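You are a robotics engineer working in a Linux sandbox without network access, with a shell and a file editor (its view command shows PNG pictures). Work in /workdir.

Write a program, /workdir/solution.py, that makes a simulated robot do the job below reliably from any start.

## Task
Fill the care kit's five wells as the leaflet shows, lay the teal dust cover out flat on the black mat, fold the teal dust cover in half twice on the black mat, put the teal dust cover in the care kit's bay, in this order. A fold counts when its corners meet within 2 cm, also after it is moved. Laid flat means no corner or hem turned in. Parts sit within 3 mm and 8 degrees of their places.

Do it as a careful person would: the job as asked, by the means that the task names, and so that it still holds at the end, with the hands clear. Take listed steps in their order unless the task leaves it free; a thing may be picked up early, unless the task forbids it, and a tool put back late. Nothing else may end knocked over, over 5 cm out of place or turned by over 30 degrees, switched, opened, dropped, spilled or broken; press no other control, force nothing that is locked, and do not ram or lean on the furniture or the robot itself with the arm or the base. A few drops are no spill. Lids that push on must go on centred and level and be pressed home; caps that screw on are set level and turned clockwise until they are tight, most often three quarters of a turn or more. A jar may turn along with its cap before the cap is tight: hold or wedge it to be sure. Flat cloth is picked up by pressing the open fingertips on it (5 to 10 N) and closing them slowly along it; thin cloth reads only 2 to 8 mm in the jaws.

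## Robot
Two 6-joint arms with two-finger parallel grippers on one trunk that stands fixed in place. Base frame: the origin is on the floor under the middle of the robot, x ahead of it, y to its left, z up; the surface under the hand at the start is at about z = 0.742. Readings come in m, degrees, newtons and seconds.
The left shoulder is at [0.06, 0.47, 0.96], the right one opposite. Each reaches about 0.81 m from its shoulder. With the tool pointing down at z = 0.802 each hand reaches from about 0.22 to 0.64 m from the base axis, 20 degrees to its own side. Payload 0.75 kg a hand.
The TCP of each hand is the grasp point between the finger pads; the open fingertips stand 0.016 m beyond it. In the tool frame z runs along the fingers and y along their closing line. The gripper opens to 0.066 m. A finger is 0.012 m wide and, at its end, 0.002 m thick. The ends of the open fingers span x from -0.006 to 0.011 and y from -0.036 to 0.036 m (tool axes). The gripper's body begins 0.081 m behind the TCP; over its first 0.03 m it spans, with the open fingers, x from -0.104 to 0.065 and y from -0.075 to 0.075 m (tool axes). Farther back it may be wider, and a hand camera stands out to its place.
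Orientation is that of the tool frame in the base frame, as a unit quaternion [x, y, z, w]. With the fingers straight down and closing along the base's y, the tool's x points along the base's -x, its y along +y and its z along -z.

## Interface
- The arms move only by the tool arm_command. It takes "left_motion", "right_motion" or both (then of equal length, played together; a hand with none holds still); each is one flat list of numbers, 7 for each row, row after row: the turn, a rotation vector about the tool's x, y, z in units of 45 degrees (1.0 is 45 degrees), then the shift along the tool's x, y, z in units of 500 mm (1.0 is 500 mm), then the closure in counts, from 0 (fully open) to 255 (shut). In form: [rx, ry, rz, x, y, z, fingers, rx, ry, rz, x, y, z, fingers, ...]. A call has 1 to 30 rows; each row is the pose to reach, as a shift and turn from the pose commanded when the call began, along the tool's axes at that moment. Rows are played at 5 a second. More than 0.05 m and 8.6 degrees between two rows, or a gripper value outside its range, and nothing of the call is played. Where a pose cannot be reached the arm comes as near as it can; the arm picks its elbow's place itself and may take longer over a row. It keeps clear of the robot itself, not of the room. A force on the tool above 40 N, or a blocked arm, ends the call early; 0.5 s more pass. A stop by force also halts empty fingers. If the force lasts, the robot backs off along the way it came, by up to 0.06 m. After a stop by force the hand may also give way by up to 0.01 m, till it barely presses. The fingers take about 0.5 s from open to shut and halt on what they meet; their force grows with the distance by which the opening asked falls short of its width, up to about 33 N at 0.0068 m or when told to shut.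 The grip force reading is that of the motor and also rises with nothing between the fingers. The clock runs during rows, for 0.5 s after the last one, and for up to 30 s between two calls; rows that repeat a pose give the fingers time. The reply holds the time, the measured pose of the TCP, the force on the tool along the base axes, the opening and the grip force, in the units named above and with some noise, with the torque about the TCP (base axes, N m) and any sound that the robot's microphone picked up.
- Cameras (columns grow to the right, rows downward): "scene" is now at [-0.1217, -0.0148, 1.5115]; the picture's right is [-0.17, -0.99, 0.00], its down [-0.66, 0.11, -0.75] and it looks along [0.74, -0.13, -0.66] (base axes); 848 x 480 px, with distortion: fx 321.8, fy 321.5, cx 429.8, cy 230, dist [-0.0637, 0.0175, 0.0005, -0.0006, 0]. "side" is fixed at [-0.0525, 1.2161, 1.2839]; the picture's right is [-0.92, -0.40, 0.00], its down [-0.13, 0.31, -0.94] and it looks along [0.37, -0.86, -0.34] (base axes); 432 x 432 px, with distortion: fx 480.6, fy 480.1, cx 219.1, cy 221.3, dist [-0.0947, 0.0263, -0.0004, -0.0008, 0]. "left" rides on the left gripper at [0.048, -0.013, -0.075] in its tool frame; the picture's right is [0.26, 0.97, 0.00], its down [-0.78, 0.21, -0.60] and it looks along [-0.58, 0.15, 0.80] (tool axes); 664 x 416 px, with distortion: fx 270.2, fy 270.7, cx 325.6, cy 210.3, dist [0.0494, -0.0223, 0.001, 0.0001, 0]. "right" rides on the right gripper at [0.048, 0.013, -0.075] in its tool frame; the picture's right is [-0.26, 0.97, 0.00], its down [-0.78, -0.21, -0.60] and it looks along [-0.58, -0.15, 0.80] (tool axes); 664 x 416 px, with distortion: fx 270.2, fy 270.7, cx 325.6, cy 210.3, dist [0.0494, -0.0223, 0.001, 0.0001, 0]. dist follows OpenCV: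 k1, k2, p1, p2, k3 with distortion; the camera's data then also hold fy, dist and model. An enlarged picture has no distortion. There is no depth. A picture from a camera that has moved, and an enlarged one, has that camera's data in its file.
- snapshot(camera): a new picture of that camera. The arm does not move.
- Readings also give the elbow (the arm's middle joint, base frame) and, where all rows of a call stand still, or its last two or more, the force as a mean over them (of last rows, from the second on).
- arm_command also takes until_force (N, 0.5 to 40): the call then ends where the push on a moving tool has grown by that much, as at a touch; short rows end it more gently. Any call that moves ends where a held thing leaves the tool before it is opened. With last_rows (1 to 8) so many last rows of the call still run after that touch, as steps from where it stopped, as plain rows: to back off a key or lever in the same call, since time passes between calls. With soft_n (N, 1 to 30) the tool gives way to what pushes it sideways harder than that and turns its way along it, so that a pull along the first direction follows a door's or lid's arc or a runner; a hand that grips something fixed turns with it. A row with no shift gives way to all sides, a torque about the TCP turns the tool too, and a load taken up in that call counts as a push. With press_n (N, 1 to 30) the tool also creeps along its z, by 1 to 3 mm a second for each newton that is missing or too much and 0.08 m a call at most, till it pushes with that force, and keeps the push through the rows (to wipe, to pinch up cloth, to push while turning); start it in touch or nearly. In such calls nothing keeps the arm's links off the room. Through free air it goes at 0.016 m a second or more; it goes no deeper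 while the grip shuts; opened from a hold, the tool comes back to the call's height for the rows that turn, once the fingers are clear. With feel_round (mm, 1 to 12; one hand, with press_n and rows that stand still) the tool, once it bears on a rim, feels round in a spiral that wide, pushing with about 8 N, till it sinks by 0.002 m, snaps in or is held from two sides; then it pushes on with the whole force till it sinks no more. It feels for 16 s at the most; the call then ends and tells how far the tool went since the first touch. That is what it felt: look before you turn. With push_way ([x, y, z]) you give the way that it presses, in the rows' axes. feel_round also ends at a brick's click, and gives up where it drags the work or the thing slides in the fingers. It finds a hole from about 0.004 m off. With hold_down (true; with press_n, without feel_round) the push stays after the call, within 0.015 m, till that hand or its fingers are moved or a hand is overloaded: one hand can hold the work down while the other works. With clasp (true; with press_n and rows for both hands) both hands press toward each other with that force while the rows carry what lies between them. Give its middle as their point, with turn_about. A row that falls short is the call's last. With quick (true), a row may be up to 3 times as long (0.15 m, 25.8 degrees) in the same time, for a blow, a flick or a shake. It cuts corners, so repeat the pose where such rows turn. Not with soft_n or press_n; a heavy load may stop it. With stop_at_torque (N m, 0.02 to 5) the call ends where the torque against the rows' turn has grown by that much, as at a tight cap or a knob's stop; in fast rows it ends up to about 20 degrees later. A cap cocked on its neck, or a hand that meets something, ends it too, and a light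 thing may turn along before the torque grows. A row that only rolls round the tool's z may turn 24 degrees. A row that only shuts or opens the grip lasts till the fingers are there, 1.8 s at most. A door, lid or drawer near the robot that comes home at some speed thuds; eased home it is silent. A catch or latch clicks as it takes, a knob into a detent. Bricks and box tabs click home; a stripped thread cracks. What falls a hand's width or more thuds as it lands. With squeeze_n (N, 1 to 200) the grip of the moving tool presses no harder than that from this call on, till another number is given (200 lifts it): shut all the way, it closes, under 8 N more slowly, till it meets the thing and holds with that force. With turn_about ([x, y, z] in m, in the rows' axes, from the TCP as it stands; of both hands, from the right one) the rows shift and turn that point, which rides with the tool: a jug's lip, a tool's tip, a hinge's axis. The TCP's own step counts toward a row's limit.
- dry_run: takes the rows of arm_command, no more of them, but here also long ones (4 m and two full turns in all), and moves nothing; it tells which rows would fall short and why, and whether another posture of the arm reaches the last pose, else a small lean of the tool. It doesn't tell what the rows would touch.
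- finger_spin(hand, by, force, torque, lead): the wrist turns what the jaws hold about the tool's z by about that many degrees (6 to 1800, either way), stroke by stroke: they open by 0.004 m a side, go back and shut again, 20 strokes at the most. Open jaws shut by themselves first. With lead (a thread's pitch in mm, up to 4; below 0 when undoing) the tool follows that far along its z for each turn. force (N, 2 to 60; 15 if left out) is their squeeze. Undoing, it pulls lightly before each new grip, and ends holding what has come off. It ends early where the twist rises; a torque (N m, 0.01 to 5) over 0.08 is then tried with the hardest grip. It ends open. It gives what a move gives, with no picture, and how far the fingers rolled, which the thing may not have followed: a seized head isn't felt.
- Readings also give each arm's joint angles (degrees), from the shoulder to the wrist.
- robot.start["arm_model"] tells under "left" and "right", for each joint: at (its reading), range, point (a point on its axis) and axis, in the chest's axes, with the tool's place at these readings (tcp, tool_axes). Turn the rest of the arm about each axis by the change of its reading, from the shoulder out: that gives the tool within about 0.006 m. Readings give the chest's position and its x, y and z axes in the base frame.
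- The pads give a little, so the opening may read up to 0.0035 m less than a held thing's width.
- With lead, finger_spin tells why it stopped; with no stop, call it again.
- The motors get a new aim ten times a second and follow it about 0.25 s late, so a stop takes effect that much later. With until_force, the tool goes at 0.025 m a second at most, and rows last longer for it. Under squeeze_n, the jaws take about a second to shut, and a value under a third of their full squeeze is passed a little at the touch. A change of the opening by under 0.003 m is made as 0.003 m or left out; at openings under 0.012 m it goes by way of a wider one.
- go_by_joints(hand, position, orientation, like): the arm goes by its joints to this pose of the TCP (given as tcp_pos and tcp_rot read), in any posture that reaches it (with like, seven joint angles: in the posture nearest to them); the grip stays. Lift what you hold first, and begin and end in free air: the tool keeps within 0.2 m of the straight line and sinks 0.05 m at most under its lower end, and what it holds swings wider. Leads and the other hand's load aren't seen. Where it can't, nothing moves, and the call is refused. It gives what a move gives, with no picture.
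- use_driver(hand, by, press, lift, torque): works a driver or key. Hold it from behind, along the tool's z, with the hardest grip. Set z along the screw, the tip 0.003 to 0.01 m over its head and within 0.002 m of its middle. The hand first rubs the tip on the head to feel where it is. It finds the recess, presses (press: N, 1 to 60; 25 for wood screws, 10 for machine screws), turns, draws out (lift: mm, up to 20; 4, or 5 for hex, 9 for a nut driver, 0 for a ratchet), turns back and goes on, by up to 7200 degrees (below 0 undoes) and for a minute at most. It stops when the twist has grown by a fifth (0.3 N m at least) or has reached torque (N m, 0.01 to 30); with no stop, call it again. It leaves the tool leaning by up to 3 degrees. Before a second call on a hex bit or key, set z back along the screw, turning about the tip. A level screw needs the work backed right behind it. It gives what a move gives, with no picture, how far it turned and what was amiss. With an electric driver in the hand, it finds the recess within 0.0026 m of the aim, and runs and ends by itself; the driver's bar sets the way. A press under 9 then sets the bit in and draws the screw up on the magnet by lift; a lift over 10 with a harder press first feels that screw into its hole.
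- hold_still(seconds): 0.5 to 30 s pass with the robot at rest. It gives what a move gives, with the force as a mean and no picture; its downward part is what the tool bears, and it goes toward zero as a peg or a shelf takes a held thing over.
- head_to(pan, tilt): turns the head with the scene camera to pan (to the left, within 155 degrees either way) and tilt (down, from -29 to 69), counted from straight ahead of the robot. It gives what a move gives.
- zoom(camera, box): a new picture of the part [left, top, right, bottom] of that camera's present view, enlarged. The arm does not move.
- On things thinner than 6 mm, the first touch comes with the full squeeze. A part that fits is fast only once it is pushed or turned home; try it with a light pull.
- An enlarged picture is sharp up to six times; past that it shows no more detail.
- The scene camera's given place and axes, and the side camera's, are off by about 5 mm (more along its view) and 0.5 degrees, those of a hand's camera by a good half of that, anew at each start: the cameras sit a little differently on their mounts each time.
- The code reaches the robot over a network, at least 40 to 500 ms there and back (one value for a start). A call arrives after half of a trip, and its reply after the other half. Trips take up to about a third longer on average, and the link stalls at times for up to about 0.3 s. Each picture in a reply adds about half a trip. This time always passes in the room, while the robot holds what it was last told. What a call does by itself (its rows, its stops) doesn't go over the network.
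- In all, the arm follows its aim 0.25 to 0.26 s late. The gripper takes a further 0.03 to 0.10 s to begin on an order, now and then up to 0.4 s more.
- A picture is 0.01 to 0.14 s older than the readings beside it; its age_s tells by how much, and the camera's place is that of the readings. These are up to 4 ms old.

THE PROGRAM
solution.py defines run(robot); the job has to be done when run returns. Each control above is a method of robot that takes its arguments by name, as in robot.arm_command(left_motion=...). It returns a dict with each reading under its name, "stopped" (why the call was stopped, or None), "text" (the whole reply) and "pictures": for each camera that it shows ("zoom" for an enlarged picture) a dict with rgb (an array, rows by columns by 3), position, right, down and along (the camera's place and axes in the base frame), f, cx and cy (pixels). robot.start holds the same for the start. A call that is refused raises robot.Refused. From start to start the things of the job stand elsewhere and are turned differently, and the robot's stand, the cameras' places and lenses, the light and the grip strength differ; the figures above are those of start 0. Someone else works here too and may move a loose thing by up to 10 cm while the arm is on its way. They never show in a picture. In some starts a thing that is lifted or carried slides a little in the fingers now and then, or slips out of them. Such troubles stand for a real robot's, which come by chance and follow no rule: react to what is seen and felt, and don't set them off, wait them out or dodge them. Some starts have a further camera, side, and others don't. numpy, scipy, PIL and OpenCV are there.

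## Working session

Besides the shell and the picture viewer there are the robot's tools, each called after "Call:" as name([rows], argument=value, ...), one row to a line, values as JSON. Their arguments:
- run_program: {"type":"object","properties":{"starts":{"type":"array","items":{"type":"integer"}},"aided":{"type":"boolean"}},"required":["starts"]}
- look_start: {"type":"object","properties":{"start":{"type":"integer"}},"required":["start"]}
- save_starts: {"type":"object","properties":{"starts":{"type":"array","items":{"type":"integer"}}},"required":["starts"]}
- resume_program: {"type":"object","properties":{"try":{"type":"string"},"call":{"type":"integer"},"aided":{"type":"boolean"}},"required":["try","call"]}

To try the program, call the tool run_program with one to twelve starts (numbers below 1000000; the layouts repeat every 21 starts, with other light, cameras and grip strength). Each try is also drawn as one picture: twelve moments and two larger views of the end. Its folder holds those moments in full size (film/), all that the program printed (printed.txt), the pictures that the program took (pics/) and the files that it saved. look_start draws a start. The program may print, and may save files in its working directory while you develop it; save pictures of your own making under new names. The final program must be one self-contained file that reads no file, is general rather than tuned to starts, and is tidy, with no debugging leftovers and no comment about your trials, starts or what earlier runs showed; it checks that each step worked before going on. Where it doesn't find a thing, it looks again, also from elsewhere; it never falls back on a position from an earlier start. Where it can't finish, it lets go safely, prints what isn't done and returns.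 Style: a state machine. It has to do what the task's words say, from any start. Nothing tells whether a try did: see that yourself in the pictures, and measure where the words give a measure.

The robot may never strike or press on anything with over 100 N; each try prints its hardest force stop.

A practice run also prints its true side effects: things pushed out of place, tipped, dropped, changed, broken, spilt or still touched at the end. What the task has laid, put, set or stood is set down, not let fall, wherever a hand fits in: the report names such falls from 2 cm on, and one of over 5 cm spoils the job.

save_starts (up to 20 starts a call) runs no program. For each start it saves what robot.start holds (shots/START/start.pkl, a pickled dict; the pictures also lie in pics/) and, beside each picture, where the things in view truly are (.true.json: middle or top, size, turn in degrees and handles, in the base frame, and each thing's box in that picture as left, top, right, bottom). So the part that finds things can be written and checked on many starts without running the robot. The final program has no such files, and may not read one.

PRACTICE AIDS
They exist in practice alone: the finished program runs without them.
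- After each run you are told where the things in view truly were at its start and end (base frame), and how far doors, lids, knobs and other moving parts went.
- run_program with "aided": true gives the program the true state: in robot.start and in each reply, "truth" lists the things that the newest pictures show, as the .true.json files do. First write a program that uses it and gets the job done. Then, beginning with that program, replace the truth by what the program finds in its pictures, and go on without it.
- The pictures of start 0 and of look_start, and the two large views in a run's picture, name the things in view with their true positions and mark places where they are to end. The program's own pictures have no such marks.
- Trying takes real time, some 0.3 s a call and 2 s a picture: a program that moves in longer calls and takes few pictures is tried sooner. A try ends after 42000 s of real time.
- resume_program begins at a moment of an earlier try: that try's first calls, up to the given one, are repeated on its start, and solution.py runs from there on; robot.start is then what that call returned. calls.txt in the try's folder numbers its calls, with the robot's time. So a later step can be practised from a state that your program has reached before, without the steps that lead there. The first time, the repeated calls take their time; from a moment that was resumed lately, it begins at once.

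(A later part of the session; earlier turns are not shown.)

```bash
cd /workdir/dev; cat p8_job.py
```

```text
# ---------------------------------------------------------------- the job

# The second fold, from the middle of the strip's crease. For the right hand: out toward the hems (m), share of the way
# to the far end, rise (m), swing and tilt (degrees). For the left hand's rail: out toward the hems, and back from the end.
JIB_SWING = ((0.032, -0.83, 0.085, -60, 0), (0.081, -0.48, 0.148, -30, 0), (0.116, 0.0, 0.155, 0, 10), (0.112, 0.46, 0.13, 35, 25))
JIB_LANDING = ((0.066, 0.79, 0.098, 70, 40), (0.022, 0.93, 0.065, 90, 40), (0.008, 0.97, 0.035, 90, 35), (0.004, 0.985, 0.015, 90, 25))
RAIL = ((0.075, 0.03), (0.11, 0.03), (0.14, 0.025), (0.175, 0.012))


class Job:
    def __init__(self, robot):
        self.rig = Rig(robot)
        self.mat = None
        self.blocks = []
        self.holder = None
        self.lays = self.rounds = 0
        self.span = self.azimuths = None
        self.cloth = None
        self.missed = []
        self.kit, self.leaflet, self.heap_block = None, [], []
        self.places, self.packed, self.tries = {}, set(), collections.Counter()
        self.number = self.move = self.load = self.direction = self.pinches = None

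    def rest_pose(self, name):
        arm = self.rig[name]
        bearing = SIDE[name] * 30
        return at(arm.shoulder[:2] + 0.28 * way(bearing), 1.06), attitude(bearing)

    def survey(self):
        rig = self.rig
        for name in HANDS:
            rig.jump(name, rig[name].posture(*self.rest_pose(name)))
        for pan, tilt in ((0, 48), (-15, 44), (15, 44), (0, 56)):
            rig.turn_head(pan, tilt)
            mat = find_mat(rig.look("scene"))
            if mat is None:
                continue
            camera = rig.enlarge(at(mat.outline(0.04), MAT_Z))
            fitted = fit_head(camera, mat)
            if fitted is not None:
                true, self.mat = fitted
                rig.head_turn, rig.head_shift = camera.axes.T @ true.axes, (true.pos - camera.pos) @ camera.axes
                rig.head = rig.head.placed(true.axes, true.pos)
                return "calibrate"
        raise Trouble("the black mat is not in sight")

    def calibrate(self):
        rig = self.rig
        for name in HANDS:
            arm, cameras = rig[name], []
            for attempt in range(3):
                for q, _ in lookouts(arm, self.mat, 10 if attempt == 0 else 6, attempt):
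                    rig.jump(name, q)
                    cameras.append(rig.look(name))
                misfit = fit_arm(arm, self.mat, cameras)
                if misfit < 0.5:
                    break
            else:
                raise Trouble(f"the {name} arm could not be calibrated")
            print(f"{name} arm calibrated to {misfit:.2f} px")
            rig.jump(name, arm.posture(*self.rest_pose(name)))
        return "next_item"

    def resting(self, names):
        """The rest poses of those of these hands that are elsewhere."""
        return {name: self.rest_pose(name) for name in names if length(self.rig[name].pose[0] - self.rest_pose(name)[0]) > 0.04}

    def park(self, names=HANDS):
        if self.resting(names):
            travel(self.rig, self.resting(names), self.blocks)

    # ------------------------------------------------------------ filling the wells

    def on_table(self, point):
        x, y = self.mat.local(point)
        return -0.24 < x < 0.42 and abs(y) < 0.7 and all(block.aside(np.asarray(point)) > 0 for block in self.leaflet)

    def base_at(self, point):
        """The height of what would bear a thing here; None off the table."""
        if not self.on_table(point):
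            return None
        if self.kit.block.aside(point) < 0:
            return FLOOR_Z if (point[:2] - self.kit.centre) @ self.kit.axes[0] > 0.035 else WELL_Z + 0.002
        return MAT_Z if (abs(self.mat.local(point)) < MAT_HALF).all() else TABLE_Z

    def around(self, number):
        """All that stands on the table, but for this item and the case."""
        return self.leaflet + self.heap_block + [block_of(ITEMS[k], place) for k, place in self.places.items() if k != number]

    def screens(self, kit):
        return [hull_points(ITEMS[k], kit.seat(k), WELL_Z - FLOOR_Z + 0.004) for k in self.packed]

    def see_half(self, side):
        corners = self.mat.place([[x, side * y] for x in (-0.24, 0.27) for y in (-0.1, 0.66)])
        return self.rig.enlarge(np.vstack([at(corners, TABLE_Z), at(corners, TABLE_Z + 0.08)]))

    def see_kit(self):
        """Finds the case; returns the picture that shows it."""
        for side in (-1, 1, -1):
            camera = self.see_half(side)
            for guess in filter(None, (find_kit(camera, self.on_table), self.kit)):
                kit, shares = fit_kit(camera, guess, self.screens(guess))
                if shares.sum() > 1.2:
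                    self.kit = kit
                    hook("kit", self, camera, shares)
                    return camera
        raise Trouble("the care kit is not in sight")

    def seated(self, camera, number):
        item, seat = ITEMS[number], self.kit.seat(number)
        sighting = sight_near(camera, item, seat, 0.0)
        if sighting is None:
            return False
        place, share = fit_place(item, [sighting], seat, np.diag([0.0007, 0.0007, 0.01]))
        hook("seated", self, number, place.foot - seat.foot, share)
        return share > 0.3 and length(place.foot - seat.foot) < 0.007

    def see_table(self):
        """Finds the leaflet, the case, the containers and the heap of the dust cover."""
        self.leaflet = self.leaflet or find_leaflet(self.rig.head, self.mat)
        cameras = [self.see_kit()]
        self.packed = {k for k in range(len(ITEMS)) if self.seated(cameras[0], k)}
        self.places = {k: self.kit.seat(k) for k in self.packed}
        if len(self.packed) < len(ITEMS):
            cameras.append(self.see_half(1))
            hook("left", self, cameras[1])
            self.see_items(cameras)
            heaps = [find_cloth(camera) for camera in cameras]
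            self.heap_block = [Heap(heap) for heap in heaps if heap is not None]
        else:
            self.heap_block = []
        self.blocks = self.around(None) + [self.kit.block]

    def see_items(self, cameras):
        for k in set(range(len(ITEMS))) - set(self.places):
            fits = [fit for fit in (find_item(camera, ITEMS[k], self.base_at) for camera in cameras) if fit]
            if fits:
                self.places[k] = max(fits, key=lambda fit: fit[0])[1]
                hook("found", self, k, fits)

    def next_item(self):
        self.park()
        self.see_table()
        waiting = [k for k in range(len(ITEMS)) if k not in self.packed and self.tries[k] < 7]
        if not waiting:
            self.heap_block = []
            self.blocks = self.around(None) + [self.kit.block]
            return "inspect"
        self.number = waiting[0]
        self.tries[self.number] += 1
        return "plan_item" if self.number in self.places else "search"

    def search(self):
        """Looks for a container with the hand cameras, from above."""
        rig, (x, y) = self.rig, self.mat.centre
        for name, spot in (("left", (x - 0.1, y + 0.45)), ("left", (x + 0.05, y + 0.3)), ("left", (x, max(y, 0.0))),
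                           ("right", (x, min(y, 0.0))), ("right", (x - 0.05, y - 0.4))):
            goal = leaned(rig[name], at(spot, 0.98), attitude(rig[name].bearing(spot), -10))
            travel(rig, {name: goal, **self.resting([OTHER[name]])}, self.blocks, FULL_OPENING)
            self.see_items([rig.look(name)])
            if self.number in self.places:
                return "plan_item"
        self.tries[self.number] += 3
        raise Trouble(f"the {ITEMS[self.number].name} is not in sight")

    def free_spots(self, item, blocks, cost):
        """Level places with room round them, the cheapest first."""
        spots = Grid(self.mat.centre - [0.17, 0.25], self.mat.centre + [0.14, 0.58], 0.02).xy.reshape(-1, 2)
        room = np.min([block.aside(spots) for block in blocks], 0) - item.radius
        edge = abs((abs(self.mat.local(spots)) - MAT_HALF).max(1)) - item.radius
        costs = np.where((room > 0.025) & (edge > 0.006), cost(spots) + 40 * np.maximum(0.07 - room, 0), np.inf)
        return [at(spots[k], self.base_at(spots[k])) for k in np.argsort(costs)[:24] if costs[k] < np.inf]

    def moves(self):
        """Ways to get the container into its well or nearer to that, the most direct first."""
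        item, place, seat = ITEMS[self.number], self.places[self.number], self.kit.seat(self.number)
        arms, others = list(self.rig.arms.values()), self.around(self.number)
        blocks = others + [self.kit.block] * bool(self.kit.block.aside(middle_of(item, place)) > 0)

        def stretch(spots):
            return sum(40 * np.maximum(length(spots - arm.shoulder[:2]) - 0.55, 0) for arm in arms) + 8 * abs(spots[:, 0] - 0.38)

        if stands(place):
            yield plan_move(arms, item, place, seat, others, True)
        for spot in self.free_spots(item, others + [self.kit.block], stretch):
            move = length(spot - place.foot) > 0.03 and plan_move(arms, item, place, Place(spot, UP), blocks)
            if move and plan_move(arms, item, move.goal, seat, others, True):
                yield move
        near = self.free_spots(item, others + [self.kit.block],
                               lambda spots: 10 * length(spots - [0.38, np.clip(place.foot[1], -0.35, 0.45)]))[::3]
        for spot in near:
            yield plan_move(arms, item, place, Place(spot, UP), blocks)
        for spot, arm in itertools.product(near, arms):
            yield plan_move([arm], item, place, lying(item, spot, arm.bearing(spot) + 180, spot[2]), blocks)

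    def plan_item(self):
        self.move = next(filter(None, self.moves()), None)
        if self.move is None:
            self.tries[self.number] += 3
            raise Trouble(f"no hand can take the {ITEMS[self.number].name} where it is")
        hook("plan", self)
        return "grasp"

    def grasp(self):
        """Looks at the container again from just above, and takes it."""
        rig, move, item, place = self.rig, self.move, ITEMS[self.number], self.places[self.number]
        name, arm, opening = move.name, rig[move.name], clear_opening(item)
        upright_on_base = place.axis[2] > 0.999 and self.kit.block.aside(place.foot) > 0
        sightings = [] if upright_on_base else [sight_near(rig.enlarge(hull_points(item, place), 12), item, place, 0.01)]
        above = block_of(item, place).top + (0.015 if upright_on_base else 0.06)
        hover = lifted(arm, grip_pose(place, move.take, move.height, move.depth), above)
        self.blocks = self.around(None) + [self.kit.block]
        travel(rig, {name: hover, **self.resting([OTHER[name]])}, self.blocks, opening, 0.87)
        camera = rig.look(name)
        sightings.append(sight_near(camera, item, place, 0.01 if upright_on_base else 0.05))
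        if None in sightings:
            raise Trouble(f"the {item.name} is no longer where it was")
        if upright_on_base:
            seen, share = fit_place(item, sightings, place, 0.01 * np.eye(3)[:2])
        else:
            seen, share = fit_place(item, sightings, place, 0.02 * np.eye(3), 15 * np.eye(3))
        hook("grasp", self, camera, place, seen, share)
        if share < 0.3:
            raise Trouble(f"the {item.name} does not stand as it did")
        self.places[self.number] = seen
        if length(middle_of(item, seen) - middle_of(item, place)) > 0.01 or seen.axis @ place.axis < 0.985:
            self.tries[self.number] += 1
            return "plan_item" if self.tries[self.number] < 7 else "next_item"
        pose = grip_pose(seen, swing_onto(place.axis, seen.axis) @ move.take, move.height, move.depth)
        if not rig.move({name: [pose]}, 0.08):
            raise Trouble(f"the hand was stopped at the {item.name}")
        rig.settle({name: pose}, 0.0012, 2)
        for _ in range(2):
            if rig.jaws([name], 0.0, squeeze_n=SQUEEZE):
                break
        if not grips(arm, item):
            self.release(opening)
            raise Slip(f"the fingers missed the {item.name}")
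        camera = rig.look(name)
        sighting = sight_near(camera, item, seen, 0.005)
        if upright_on_base and sighting is not None:
            seen = fit_place(item, [sighting], seen, 0.0004 * np.eye(3)[:2])[0]
        self.load = Load(arm, item, seen, camera)
        hook("held", self, camera)
        return "deliver"

    def bring(self, place, axes):
        """Carries the load to this place in the air."""
        load, name = self.load, self.move.name
        goal = load.pose_for(place, axes)
        goal = leaned(load.arm, goal[0] + goal[1] @ TIP, goal[1], 0.587)
        lowest = load.arm.tip[2] + 0.025
        postures = route(self.rig, {name: goal}, self.around(self.number) + [self.kit.block],
                         lowest + np.arange(0, 0.17, 0.02), load.points)
        carry_along(self.rig, postures)
        if not load.held():
            raise Slip(f"the {load.item.name} has slipped")
        self.rig.arrive(postures)

    def deliver(self):
        """Carries the container to just above its goal, and looks how it sits in the hand."""
        move, load = self.move, self.load
        goal = self.kit.seat(self.number, WELL_Z + 0.032) if move.packs else Place(move.goal.foot + 0.02 * UP, move.goal.axis)
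        self.bring(goal, move.put)
        camera = self.rig.look(move.name)
        hook("over", self, camera)
        load.review(camera)
        if not move.packs:
            return "set_down"
        grown = load.item._replace(radius=load.item.radius + 0.0015)
        kit, shares = fit_kit(camera, self.kit, self.screens(self.kit) + [hull_points(grown, load.place, -0.002)])
        hook("wells", self, kit, shares)
        if shares[self.number] > 0.4 or shares.sum() > 0.8:
            self.kit = kit
            return "insert"
        self.tries[self.number] += 1
        self.bring(Place(self.places[self.number].foot + 0.02 * UP, UP), move.take)
        self.move = move._replace(goal=self.places[self.number], put=move.take, packs=False)
        return "set_down"

    def lower(self, place, rows):
        """Takes the load on to a place just below; returns by how much it stays above it."""
        rig, name = self.rig, self.move.name
        rig.send({name: rig.creep(name, self.load.pose_for(place, self.move.put), rows)})
        hook("lowered", self, place)
        if not self.load.held():
            raise Slip(f"the {self.load.item.name} has slipped")
        return self.load.place.foot[2] - place.foot[2]

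    def release(self, opening):
        name, self.load = self.move.name, None
        self.rig.move({name: [self.rig[name].pose]}, opening=opening, squeeze_n=200)

    def set_down(self):
        goal = self.move.goal
        self.lower(Place(goal.foot + 0.006 * UP, goal.axis), 2)
        for depth in (0.002, 0.005):
< truncated lines 299-368 >
..., tips = cloth.hem_corners(), cloth.corners()
        sides = length(corners - np.roll(corners, -1, 0)) - np.tile(CLOTH, 2)
        blunt = ((corners - tips) * unit(corners - cloth.centre)).sum(1)
        print("flat?", round(cloth.area / CLOTH.prod(), 3), sides.round(3), blunt.round(3), abs(self.mat.local(tips)).max(0).round(3))
        return sides.min() > -0.025 and blunt.max() < 0.0115 and (abs(self.mat.local(tips)) < MAT_HALF).all()

    def inspect(self):
        self.holder = None
        self.park()
        cloth = self.see_cloth("inspect")
        if self.lies_flat(cloth):
            return "smooth"
        self.rounds += 1
        hems = cloth.long_hems()
        print("hems", [round(hem[0], 2) for hem in hems])
        for doubt, *tips in hems:
            pinches = doubt < 1.5 and self.lays < 4 and self.plan_pair(cloth, tips)
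            if pinches:
                self.lays += 1
                if not self.take(pinches):
                    return "inspect"
                turn = 90 - heading(pinches["left"].point - pinches["right"].point)
                self.span, self.azimuths = HEM_SPAN, {name: plan.azimuth + turn for name, plan in pinches.items()}
                return "lay_out"
        self.lays = 0
        return "pick_up"

    def plan_pair(self, cloth, tips):
        """Pinches for the left and the right hand at these two tips, or None."""
        pinches = {}
        for name, tip in zip(HANDS, tips):
            pinches[name] = plan_tip_pinch(self.rig[name], cloth, tip, self.blocks)
        if None in pinches.values():
            return None
        gap = between_hands(*(plan.pose() for plan in pinches.values()))
        return pinches if gap > 0.02 else None

    def take(self, pinches):
        """Pinches the cloth; unless every hand gets hold of it, they all put it down again."""
        if len(pinch(self.rig, pinches, self.blocks)) == len(pinches):
            self.missed = []
            return True
        print("a pinch missed the dust cover")
        self.missed += [plan.point for plan in pinches.values()]
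        self.put_down(pinches)
        return False

    def put_down(self, names):
        rig = self.rig
        held = [name for name in names if holds(rig[name])]
        if held:
            rig.move({name: [leaned(rig[name], at(rig[name].tip, MAT_Z + 0.012), rig[name].pose[1], 0.585)] for name in held}, 0.1)
        let_go(rig, dict.fromkeys(names, np.zeros(2)))

    def pick_up(self):
        """Takes the tip that looks most like a corner."""
        cloth, options = self.cloth, []
        for tip, name in itertools.product(cloth.tips, HANDS):
            plan = plan_tip_pinch(self.rig[name], cloth, tip, self.blocks)
            if plan:
                missed = sum(length(point - plan.point) < 0.03 for point in self.missed)
                options.append((max(tip.angle, 100) / 20 + 10 * tip.clutter + 0.3 * plan.cost + missed, name, plan))
        if not options:
            raise Trouble("no hand can pinch the dust cover where it lies")
        _, name, plan = min(options, key=lambda option: option[0])
        if not self.take({name: plan}):
            return "inspect"
        self.holder = name
        return "trail"

    def trail(self):
        """Lets the cloth hang from one hand and trails it over the mat: what hung lowest is a corner."""
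        rig, name = self.rig, self.holder
        arm, side, middle = rig[name], SIDE[name], self.mat.centre
        spot, direction = np.array([middle[0] - 0.1, np.clip(-0.16 * side, middle[1] - 0.17, middle[1] + 0.17)]), way(72 * side)
        azimuth, tip = azimuth_of(arm.pose[1]), arm.tip
        carry(rig, {name: [upright(arm, tip + 0.12 * UP, azimuth), upright(arm, at((tip[:2] + spot) / 2, 1.1), azimuth),
                           upright(arm, at(spot, 1.27), arm.bearing(spot))]}, 0.18)
        rig.wait(1.0)
        carry(rig, {name: [upright(arm, at(spot + direction * out, z), arm.bearing(spot))
                           for out, z in ((0.1, 1.2), (0.22, 1.09), (0.33, 0.99), (0.44, 0.95))]})
        self.direction = direction
        return "take_tail"

    def tail_of(self, cloth):
        tip = min(cloth.tips, key=lambda tip: tip.point @ self.direction)
        outermost = cloth.points[np.argmin(cloth.points @ self.direction)]
        return tip if (tip.point - outermost) @ self.direction < 0.015 else cloth.tip_at(outermost)

    def take_tail(self):
        """The other hand takes the end that trailed last; if it cannot, that end is to be picked up afresh."""
        rig, other = self.rig, OTHER[self.holder]
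        for _ in range(3):
            cloth = self.see_cloth("tail")
            tail = self.tail_of(cloth)
            print("tail", tail, "reach", length(at(tail.point, MAT_Z) - rig[self.holder].tip))
            plan = plan_tip_pinch(rig[other], cloth, tail, self.blocks)
            if plan is None or between_hands(plan.pose(), rig[self.holder].pose) < 0.03:
                break
            if pinch(rig, {other: plan}, self.blocks):
                self.span, self.azimuths = DIAGONAL_SPAN, {name: -45 * SIDE[name] for name in HANDS}
                return "lay_out"
            let_go(rig, {other: -self.direction})
            self.park([other])
        self.heap(tail.point + 0.28 * self.direction)
        return "inspect"

    def heap(self, place):
        """Sets what the holding hand has down on the mat."""
        name, self.holder = self.holder, None
        arm = self.rig[name]
        place = self.mat.place(np.clip(self.mat.local(place), 0.07 - MAT_HALF, MAT_HALF - 0.07))
        carry(self.rig, {name: [upright(arm, at(place, MAT_Z + 0.04), azimuth_of(arm.pose[1]))]}, 0.16)
        let_go(self.rig, {name: np.zeros(2)}, 0.04)

    def carry_pair(self, steps, speed=0.13):
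        """Both hands, level with each other, through steps of (x, y, z, distance between them)."""
        carry(self.rig, {name: [upright(self.rig[name], [x, y + SIDE[name] * apart / 2, z], self.azimuths[name])
                                for x, y, z, apart in steps] for name in HANDS}, speed)

    def lay_out(self):
        """Draws the cloth taut between the hands, lets it down before the table, and trails it over the edge onto the mat.

        Held by a long hem, it lands flat; held by opposite corners, it lands with a long hem on top.
        """
        rig, (x, y) = self.rig, self.mat.centre - [0, 0.015 * np.sign(self.mat.centre[1]) - 0.005]
        left, right = (rig[name].tip for name in HANDS)
        middle, apart = (left + right) / 2, min(length(left - right), self.span - 0.01)
        self.carry_pair([(middle[0] / 2 + 0.19, (middle[1] + y) / 2, 0.99, apart), (x - 0.13, y, 1.1, apart), (x - 0.21, y, 1.1, apart)])
        while apart < self.span:
            apart = min(apart + 0.02, self.span)
            self.carry_pair([(x - 0.21, y, 1.1, apart)], 0.05)
            reached = length(rig["left"].tip - rig["right"].tip)
            print("   stretch", round(apart, 3), round(reached, 4), rig["left"].force, rig["right"].force)
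            if reached < apart - 0.006:
                apart = reached - 0.005
                break
        self.carry_pair([(x - 0.275, y, 1.08, apart), (x - 0.275, y, 1.0, apart)])
        hook("hung", self)
        self.carry_pair([(x + ahead, y, z, apart) for ahead, z in
                         ((-0.18, 0.95), (-0.08, 0.865), (0.02, 0.8), (0.075, 0.77), (0.103, 0.756), (0.112, 0.75))], 0.11)
        let_go(rig, {name: way(35 * SIDE[name]) for name in HANDS})
        return "inspect"

    # ------------------------------------------------------------ folding and stowing

    def see_folded(self, size, tag):
        """The cloth's outline, which has to be about a rectangle of this size."""
        self.park()
        cloth = self.see_cloth(tag)
        sides = cloth.rectangle()[2]
        if abs(sides - size).max() > 0.07 or not 0.75 < cloth.area / size.prod() < 1.45:
            raise Trouble("the dust cover has come out of its fold")
        return cloth

    def take_best(self, options):
        """Pinches in the best of these ways that keeps the hands apart; returns the pinches, or None after a miss."""
        choices = sorted(itertools.product(*options.values()), key=lambda plans: sum(plan.cost for plan in plans))
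        for plans in choices:
            if len(plans) == 1 or between_hands(plans[0].pose(), plans[1].pose(), plans[0].opening) > 0.02:
                pinches = dict(zip(options, plans))
                return pinches if self.take(pinches) else None
        raise Trouble("the hands cannot pinch the dust cover where it lies")

    def smooth(self):
        """Presses down the corners, which curl where they were pinched."""
        corners = self.cloth.hem_corners()
        spots = corners + 0.013 * (unit(np.roll(corners, 1, 0) - corners) + unit(np.roll(corners, -1, 0) - corners)) / math.sqrt(2)
        dab(self.rig, {"left": spots[1], "right": spots[2]}, self.blocks)
        dab(self.rig, {"left": spots[0], "right": spots[3]})
        hook("stage", self, "smoothed")
        return "fold_once"

    def drape(self, goal, floors=None):
        """Lets the two halves hang from the pinched crease, and draws them out toward the robot till it is at the goal."""
        rig, turn = self.rig, 90 - heading(self.pinches["left"].point - self.pinches["right"].point)
        start = (rig["left"].tip + rig["right"].tip)[:2] / 2
        first = (start, 0.1, 0) if floors is None else (start + [0.11, 0], 0.13, turn)
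        carry(rig, held_path(rig, self.pinches, [first]), 0.1)
        hook("half", self)
        carry(rig, held_path(rig, self.pinches, [(goal + [0.208, 0], 0.163, turn)]), 0.1)
        rig.wait(0.6)
        hook("hanging", self)
        steps = ((0.208, 0.139), (0.188, 0.118), (0.138, 0.109), (0.078, 0.079), (0.026, 0.035), (0.007, 0.013), (0.0, 0.007))
        carry(rig, held_path(rig, self.pinches, [(goal + [ahead, 0], rise, turn) for ahead, rise in steps], floors), 0.08)
        hook("stage", self, "laid")

    def fold_once(self):
        """Both hands pinch up the line midway between the long hems, so that the halves hang level from it."""
        cloth, (x, y) = self.cloth, self.mat.centre
        box, corners, options = cloth.box(), cloth.corners(), {}
        across, along = unit(box[1] - box[0]), unit(box[0] - box[3])
        for name, ends in zip(HANDS, (corners[:2], corners[:1:-1])):
            out = SIDE[name] * along
            hems = [cloth.edge(end - 0.06 * out, sign * across) for end, sign in zip(ends, (-1, 1))]
            middle = cloth.edge(np.mean(hems, 0) + 0.06 * out + 0.002 * across, out)
            options[name] = pinch_options(self.rig[name], middle - 0.014 * out, heading(across), 0.052, (1, 1), 0, self.blocks)
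        options["right"] = [plan for plan in options["right"] if wrap(plan.azimuth) < 0]  # leaves the wrist a half turn
        self.pinches = self.take_best(options)
        if self.pinches is None:
            return "inspect"
        hook("ridge", self, self.pinches)
        self.drape(np.array([x - 0.135, np.clip(-0.1, y - 0.015, y + 0.015)]))
        return "fold_twice" if y < -0.05 else "shift_strip"

    def shift_strip(self):
        """Lays the strip again, with its left half on the mat where the right hand can reach all of that."""
        x, y = self.mat.centre
        self.drape(np.array([x - 0.08, max(-0.11, y - 0.22)]), {"right": 0.045})
        return "fold_twice"

    def fold_twice(self):
        """The right hand keeps its pinch and swings its half over onto the other, like a jib on the strip's middle.

        The left hand's shut fingers lie under the landing half like a rail and draw out along its hem, so that the
        loose corners cannot tuck under.
        """
        rig = self.rig
        start, goal = rig["right"].tip[:2], rig["left"].tip[:2]
        middle, along = (start + goal) / 2, (goal - start) / 2
        across = -normal_of(unit(along))

        def jib(out, share, rise, swing, tilt):
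            tip = at(middle + out * across + share * along, MAT_Z + rise)
            return leaned(rig["right"], tip, attitude(heading(across) + swing, tilt), 0.585)

        def rail(out, back, rise=0.016):
            tip = at(goal + out * across - back * unit(along), MAT_Z + rise)
            return leaned(rig["left"], tip, attitude(heading(across), 0, -51), 0.585)

        let_go(rig, {"left": -across}, 0.05)
        hook("stage", self, "one held")
        rig.move({"left": [rail(0.06, 0.01, 0.08)]}, opening=0.0)
        rig.move({"left": [rail(0.06, RAIL[0][1])]}, 0.08)
        carry(rig, {"right": [jib(*step) for step in JIB_SWING]}, 0.085)
        hook("jib", self, middle, across, along)
        landing = rig.trace({"right": [jib(*step) for step in JIB_LANDING], "left": [rail(*step) for step in RAIL]}, 0.06, 36)
        carry_along(rig, landing, ["right"])
        rig.move({"left": [rail(0.2, -0.02, 0.1)]}, 0.1)
        hook("jib", self, middle, across, along)
        let_go(rig, {"right": -across}, 0.045)
        return "stow"

    def stow(self):
        """The right hand takes the packet by its spine and trails it over the case's rim, so that the corners stay stacked."""
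        rig, cloth, opening = self.rig, self.see_folded(PACKET, "packet"), 0.056
        middle, out, sides = cloth.rectangle()
        out = -out * np.sign(out[1])
        near = middle + out * (sides[1] / 2 - 0.04)
        near = np.mean([cloth.edge(near + side * sides[0] / 2, side) for side in (normal_of(out), -normal_of(out))], 0)
        spot = cloth.edge(near + 0.03 * out, out)
        options = pinch_options(rig["right"], spot - out * (opening / 2 - 0.008), heading(out), opening, (4, 0), -1, self.blocks)
        pinches = self.take_best({"right": (plan for plan in options if abs(wrap(plan.azimuth - 20)) < 90)})
        if pinches is None:
            return "stow"
        hook("stage", self, "scooped")
        start, turn, (x, y) = pinches["right"].shut(), wrap(-90 - heading(out)), self.kit.bay - [0.015, 0]
        steps = [(start + 0.01 * out, 0.07, 0), (start + 0.3 * ([x, y + 0.05] - start) + 0.02 * out, 0.115, turn / 2)]
        steps += [([x, y + aside], rise, turn) for aside, rise in
                  ((0.03, 0.125), (0.0, 0.12), (-0.022, 0.105), (-0.045, 0.072), (-0.062, 0.035), (-0.068, 0.008))]
        carry(rig, held_path(rig, pinches, steps), 0.08)
        hook("stage", self, "laid")
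        let_go(rig, {"right": np.zeros(2)}, 0.025)
        self.park()
        hook("bay", self)
        return None

    def recover(self):
        """After a slip: sets down what a hand still holds, and looks afresh."""
        held = [name for name in HANDS if holds(self.rig[name])]
        if len(held) == 1:
            self.holder = held[0]
            let_go(self.rig, {OTHER[held[0]]: np.zeros(2)})
            self.park([OTHER[held[0]]])
            return "trail"
        self.put_down(HANDS)
        return "inspect"
```

```bash
cd /workdir/dev; sed -n 295,372p p8_job.py; cat p7_pinch.py
```

```text
    def set_down(self):
        goal = self.move.goal
        self.lower(Place(goal.foot + 0.006 * UP, goal.axis), 2)
        for depth in (0.002, 0.005):
            if self.lower(Place(goal.foot - depth * UP, goal.axis), 2) > 0.0015:
                break
        seen = self.load.place
        self.places[self.number] = Place(at(seen.foot, goal.foot[2]), goal.axis)
        self.release(clear_opening(ITEMS[self.number]))
        return "plan_item" if stands(goal) and self.tries[self.number] == 1 else "next_item"

    def feel_for_well(self):
        """Lets the foot of the load circle on the rim till it sinks; True if it has."""
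        rig, load, name = self.rig, self.load, self.move.name
        rig.move({name: [load.arm.pose]})
        rig.send({name: [np.r_[load.arm.aim, load.arm.grip]] * 3}, press_n=9, feel_round=4, push_way=(-load.axis).tolist())
        load.arm.aim, load.arm.adrift = load.arm.q - load.arm.play(load.arm.q)[0], True
        hook("felt", self)
        return not load.review(rig.look(name)) and load.place.foot[2] < WELL_Z - 0.003

    def insert(self):
        """Lowers the container into its well, feeling for it if it meets the rim, and presses it home."""
        rig, number, load, name = self.rig, self.number, self.load, self.move.name
        for height, rows in ((0.015, 3), (0.007, 2)):
            self.lower(self.kit.seat(number, WELL_Z + height), rows)
        rig.settle({name: load.pose_for(self.kit.seat(number, WELL_Z + 0.005), self.move.put)}, 0.0008, 2)
        blocked = any(self.lower(self.kit.seat(number, WELL_Z - depth), 2) > 0.0027 for depth in (0.0, 0.0035, 0.008))
        if not blocked or self.feel_for_well():
            for depth in (0.002, 0.005):
                if self.lower(Place(at(load.place.foot, FLOOR_Z - depth), UP), 3) > 0.002:
                    break
            camera = rig.look(name)
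            hook("home", self, camera)
            if not load.review(camera) and load.place.foot[2] < FLOOR_Z + 0.012:
                self.places[number] = self.kit.seat(number)
                self.packed.add(number)
                self.release(clear_opening(load.item, True))
                self.blocks = self.around(None) + [self.kit.block]
                return "next_item"
        self.tries[number] += 1
        if self.tries[number] >= 7:
            raise Trouble(f"the {load.item.name} does not go into its well")
        return "deliver"

    def recover_item(self):
        """Puts back what the hand still holds, and starts on the container afresh."""
        if self.load is not None and self.load.held():
            place = self.places[self.number]
            self.bring(Place(place.foot + 0.02 * UP, place.axis), self.move.take)
            self.move = self.move._replace(goal=place, put=self.move.take, packs=False)
            self.set_down()
        elif self.load is not None:
            self.release(clear_opening(self.load.item))
            self.rig.wait(2.0)
        return "next_item"

    # ------------------------------------------------------------ spreading the cloth

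    def see_cloth(self, tag):
        for grow in ((0.04, 0.08), (0.2, 0.45)):
            camera = self.rig.enlarge(at(self.mat.place((MAT_HALF + grow) * [[-1, -1], [1, -1], [1, 1], [-1, 1]]), MAT_Z))
            self.cloth = find_cloth(camera)
            hook("see", self, camera, tag)
            if self.cloth is not None and (self.holder or not self.cloth.cut_off):
                break
        if self.cloth is None:
            raise Trouble("the dust cover is not in sight")
        return self.cloth

    def lies_flat(self, cloth):
        """True if the silhouette is the whole rectangle, on the mat and with four sharp corners."""
        if cloth.area < 0.985 * CLOTH.prod():
            return False
        corners, tips = cloth.hem_corners(), cloth.corners()
        sides = length(corners - np.roll(corners, -1, 0)) - np.tile(CLOTH, 2)
        blunt = ((corners - tips) * unit(corners - cloth.centre)).sum(1)
        print("flat?", round(cloth.area / CLOTH.prod(), 3), sides.round(3), blunt.round(3), abs(self.mat.local(tips)).max(0).round(3))
        return sides.min() > -0.025 and blunt.max() < 0.0115 and (abs(self.mat.local(tips)) < MAT_HALF).all()

# ---------------------------------------------------------------- handling the cloth

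STIFFNESS = np.array([340.0, 340.0, 340.0, 100.0, 100.0, 100.0])  # N m a radian, for each joint
PRESS = 7.0
LAYER = 0.002


class Slip(Trouble):
    """What a hand held has left it."""


class Pinch:
    """Where and how a hand pinches cloth.

    layers counts the cloth under the finger on the tool's -y and +y side; still is the side (-1 or 1) whose
    finger stays put while the other sweeps, or 0 if both move.
    """

    def __init__(self, point, azimuth, tilt, opening, layers, still=0, cost=0.0):
        self.point, self.azimuth, self.tilt, self.opening = np.array(point[:2], float), azimuth, tilt, opening
        self.layers, self.still, self.cost = layers, still, cost
        self.base = MAT_Z

    def pose(self, rise=0.0, opening=None):
        """The tool's pose once the jaws have closed to this opening."""
        opening = max(self.opening if opening is None else opening, 2 * LAYER * max(*self.layers, 1))
        low, high = (max(LAYER * count - 0.001, 0.0006) for count in self.layers)
        bank = float(np.clip((high - low) / opening, -0.12, 0.12))
        centre = self.point + self.still * way(self.azimuth + 90) * (self.opening - opening) / 2
        level = (low + high) / 2 + self.still * (high - low - bank * opening) / 2
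        level += 0.005 * abs(math.sin(math.radians(self.tilt)))
        return tip_pose(at(centre, self.base + level + rise), attitude(self.azimuth, self.tilt, math.degrees(bank)))

    def shut(self):
        """Where the fingers meet."""
        return self.point + self.still * way(self.azimuth + 90) * self.opening / 2


def azimuth_of(axes):
    return heading(axes[:, 1]) - 90


def upright(arm, tip, azimuth):
    """The pose with the fingers' ends at tip, as upright as the reach and as near the azimuth as the wrist allows."""
    bearing = arm.bearing(tip)
    return leaned(arm, np.asarray(tip, float), attitude(bearing + np.clip(wrap(azimuth - bearing), -120, 120)))


def pinch_options(arm, point, jaw_way, opening, layers, still, blocks, cost=0.0):
    """The ways, best first, in which the arm can pinch with jaws that close along jaw_way."""
    options = []
    for flip in (1, -1):
        azimuth = jaw_way - 90 * flip
        swing = wrap(azimuth - arm.bearing(point))
        for tilt in (-40, -34, -28, -20, -10, 0, 10, 20, 28, 34, 40) if abs(swing) < 145 else ():
            plan = Pinch(point, azimuth, tilt, opening, layers[::flip], still * flip)
            stretch = [arm.stretch(*plan.pose(0.0, width)) for width in (opening, 0.0)]
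            plan.cost = cost + (tilt / 25) ** 2 + (swing / 80) ** 2 + max(0, max(stretch) - 0.57) * 80
            if min(stretch) > 0.24 and max(stretch) < 0.588:
                options.append(plan)
    for plan in sorted(options, key=lambda plan: plan.cost):
        if hand_gap(plan.pose(), opening, blocks) > 0.005:
            q = arm.posture(*plan.pose())
            if q is not None and abs(q[5]) < 2.6 and q[4] > 0.3 and forearm_gap(arm, q, blocks) > 0.01:
                yield plan


def plan_pinch(arm, outline, spot, jaw_way, blocks, weight=1.0):
    """The best way for this arm to pinch the cloth at the spot, with jaws closing about along jaw_way; or None."""
    plans = []
    for off in sorted(range(-60, 61, 10), key=abs):
        cost = weight * (off / 20) ** 2
        if all(cost < plan.cost for plan in plans):
            point, opening = outline.bite(spot, jaw_way + off, 0.056)
            layers = (outline.inside(point + np.outer([-1, 1], way(jaw_way + off)) * opening / 2) > 0).astype(int)
            plans += itertools.islice(pinch_options(arm, point, jaw_way + off, opening, layers, layers[1] - layers[0],
                                                    blocks, cost), 1)
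    return min(plans, key=lambda plan: plan.cost, default=None)


def plan_tip_pinch(arm, outline, tip, blocks):
    """A pinch astride a pointed tip, or across the edge of a blunt one."""
    pointed = tip.angle < 118
    spot = tip.point + tip.inward * (0.022 if tip.angle < 85 else 0.016)
    return plan_pinch(arm, outline, spot, heading(tip.inward) + 90 * pointed, blocks, weight=1.0 if pointed else 0.3)


def holds(arm):
    return arm.grip > 250 and arm.opening > 0.0003


def pressed(rig, postures, openings, forces):
    """Rows that follow the postures while the jaws change and the fingertips press down with these forces."""
    tracks = {}
    for name, track in postures.items():
        tracks[name] = rig.aims(name, track, openings.get(name))
        for row, q, force in zip(tracks[name], track[1:], np.linspace(*forces, len(track))[1:]):
            pos, _, points, ways = rig[name].chain(q)
            row[:6] -= force * Arm.jacobian(pos, points, ways)[2] / STIFFNESS
    return tracks


def touch_down(rig, poses, force):
    """Lowers the fingertips to these poses and presses; returns the postures at which they touch."""
    descent = rig.trace({name: [pose] for name, pose in poses.items()}, 0.035, 36)
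    tracks = pressed(rig, descent, {}, (0.0, 0.0))
    for name, track in tracks.items():
        pos, _, points, ways = rig[name].chain(descent[name][-1])
        track.append(track[-1] - np.r_[force * Arm.jacobian(pos, points, ways)[2] / STIFFNESS, 0])
    rig.send(tracks)
    return {name: track[-1] for name, track in descent.items()}


def dab(rig, spots, blocks=None, layers=1):
    """Presses cloth flat at these spots with shut fingers; without blocks, the hands go straight there."""
    def poses(rise):
        return {name: upright(rig[name], at(spot, MAT_Z + rise), rig[name].bearing(spot)) for name, spot in spots.items()}

    above = {name: [pose] for name, pose in poses(0.04).items()}
    if blocks is None:
        rig.move(above, opening=0.0)
    else:
        travel(rig, poses(0.04), blocks, 0.0)
    touch_down(rig, poses(0.001 + layers * LAYER), 5.0)
    rig.move(above, 0.08)


def pinch(rig, plans, blocks):
    """Presses the open fingertips down, closes them slowly and lifts a little; returns the hands that hold cloth."""
    travel(rig, {name: plan.pose(0.035) for name, plan in plans.items()}, blocks,
           {name: plan.opening for name, plan in plans.items()})
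    return pinch_here(rig, plans)


def pinch_here(rig, plans):
    hook("hover", rig, plans)
    postures = {name: [q] for name, q in touch_down(rig, {name: plan.pose() for name, plan in plans.items()}, PRESS).items()}
    hook("down", rig, plans)
    for share in np.linspace(1, 0, 17)[1:]:
        for name, plan in plans.items():
            q = rig[name].solve(*plan.pose(0.0, share * plan.opening), postures[name][-1])
            postures[name].append(postures[name][-1] if q is None else q)
    tracks = pressed(rig, postures, dict.fromkeys(plans, 0.0), (PRESS, 0.7 * PRESS))
    while tracks and not rig.send(tracks):
        done = max(int(min(np.interp(-rig[name].opening, [-plan.opening, 0], [0, 16]) for name, plan in plans.items())),
                   20 - len(next(iter(tracks.values()))))
        tracks = {name: track[done - 16:] for name, track in tracks.items()} if done < 16 else None
    hook("shut", rig, plans)
    rig.jaws(plans, 0.0)
    for _ in range(3):
        if rig.move({name: [plan.pose(0.035, 0.0)] for name, plan in plans.items()}, speed=0.05, opening=0.0):
            break
    hook("lift", rig, plans)
    return [name for name in plans if holds(rig[name])]


def carry_along(rig, postures, holders=None):
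    """Moves hands, of which these or all hold something, and goes on after a stop as long as they still hold it."""
    for _ in range(4):
        arrived = rig.follow(postures)
        if not all(holds(rig[name]) for name in holders or postures):
            raise Slip("the load slipped out of the fingers")
        if arrived:
            return
        done = int(np.argmin(sum(length(np.array(track) - rig[name].q) for name, track in postures.items())))
        postures = {name: [rig[name].q] + track[min(done + 1, len(track) - 1):] for name, track in postures.items()}
    raise Trouble(f"the hand keeps being stopped: {rig.stopped}")


def carry(rig, paths, speed=0.13):
    carry_along(rig, rig.trace(paths, speed, 36))


def held_path(rig, pinches, steps, floors=None):
    """Poses that carry what these pinches hold, taut and as one piece, through steps of (place, rise, turn).

    floors gives the least rise for a hand that has to stay higher.
    """
    poses = {name: plan.pose(0.0, 0.0) for name, plan in pinches.items()}
    tips = {name: pos + axes @ TIP for name, (pos, axes) in poses.items()}
    middle, paths = np.mean(list(tips.values()), 0), {}
    for name, (_, axes) in poses.items():
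        offset = tips[name] - middle + 0.0013 * unit(tips[name] - middle)
        turns = [rot(UP * math.radians(turn)) for *_, turn in steps]
        floor = (floors or {}).get(name, 0.0)
        paths[name] = [leaned(rig[name], at(place, middle[2] + max(rise, floor)) + turn @ offset, turn @ axes, 0.585)
                       for (place, rise, _), turn in zip(steps, turns)]
    return paths


def let_go(rig, aways, opening=0.03):
    """Opens the jaws, each toward the given direction while its other finger stays put, and lifts them clear."""
    starts = {}
    for name, away in aways.items():
        axes = rig[name].pose[1]
        shift = axes[:, 1] * float(np.clip(3 * (at(away, 0.0) @ axes[:, 1]), -1, 1)) * opening / 2
        starts[name] = rig[name].tip + at(shift, max(shift[2], 0.0) + 0.001), axes
    rig.move({name: [leaned(rig[name], tip, axes, 0.588)] for name, (tip, axes) in starts.items()}, 0.02, opening=opening)
    rig.move({name: [leaned(rig[name], tip + at(aways[name] * out, up), axes, 0.588) for out, up in ((0.004, 0.025), (0.01, 0.06))]
              for name, (tip, axes) in starts.items()}, speed=0.08, opening=opening)
```

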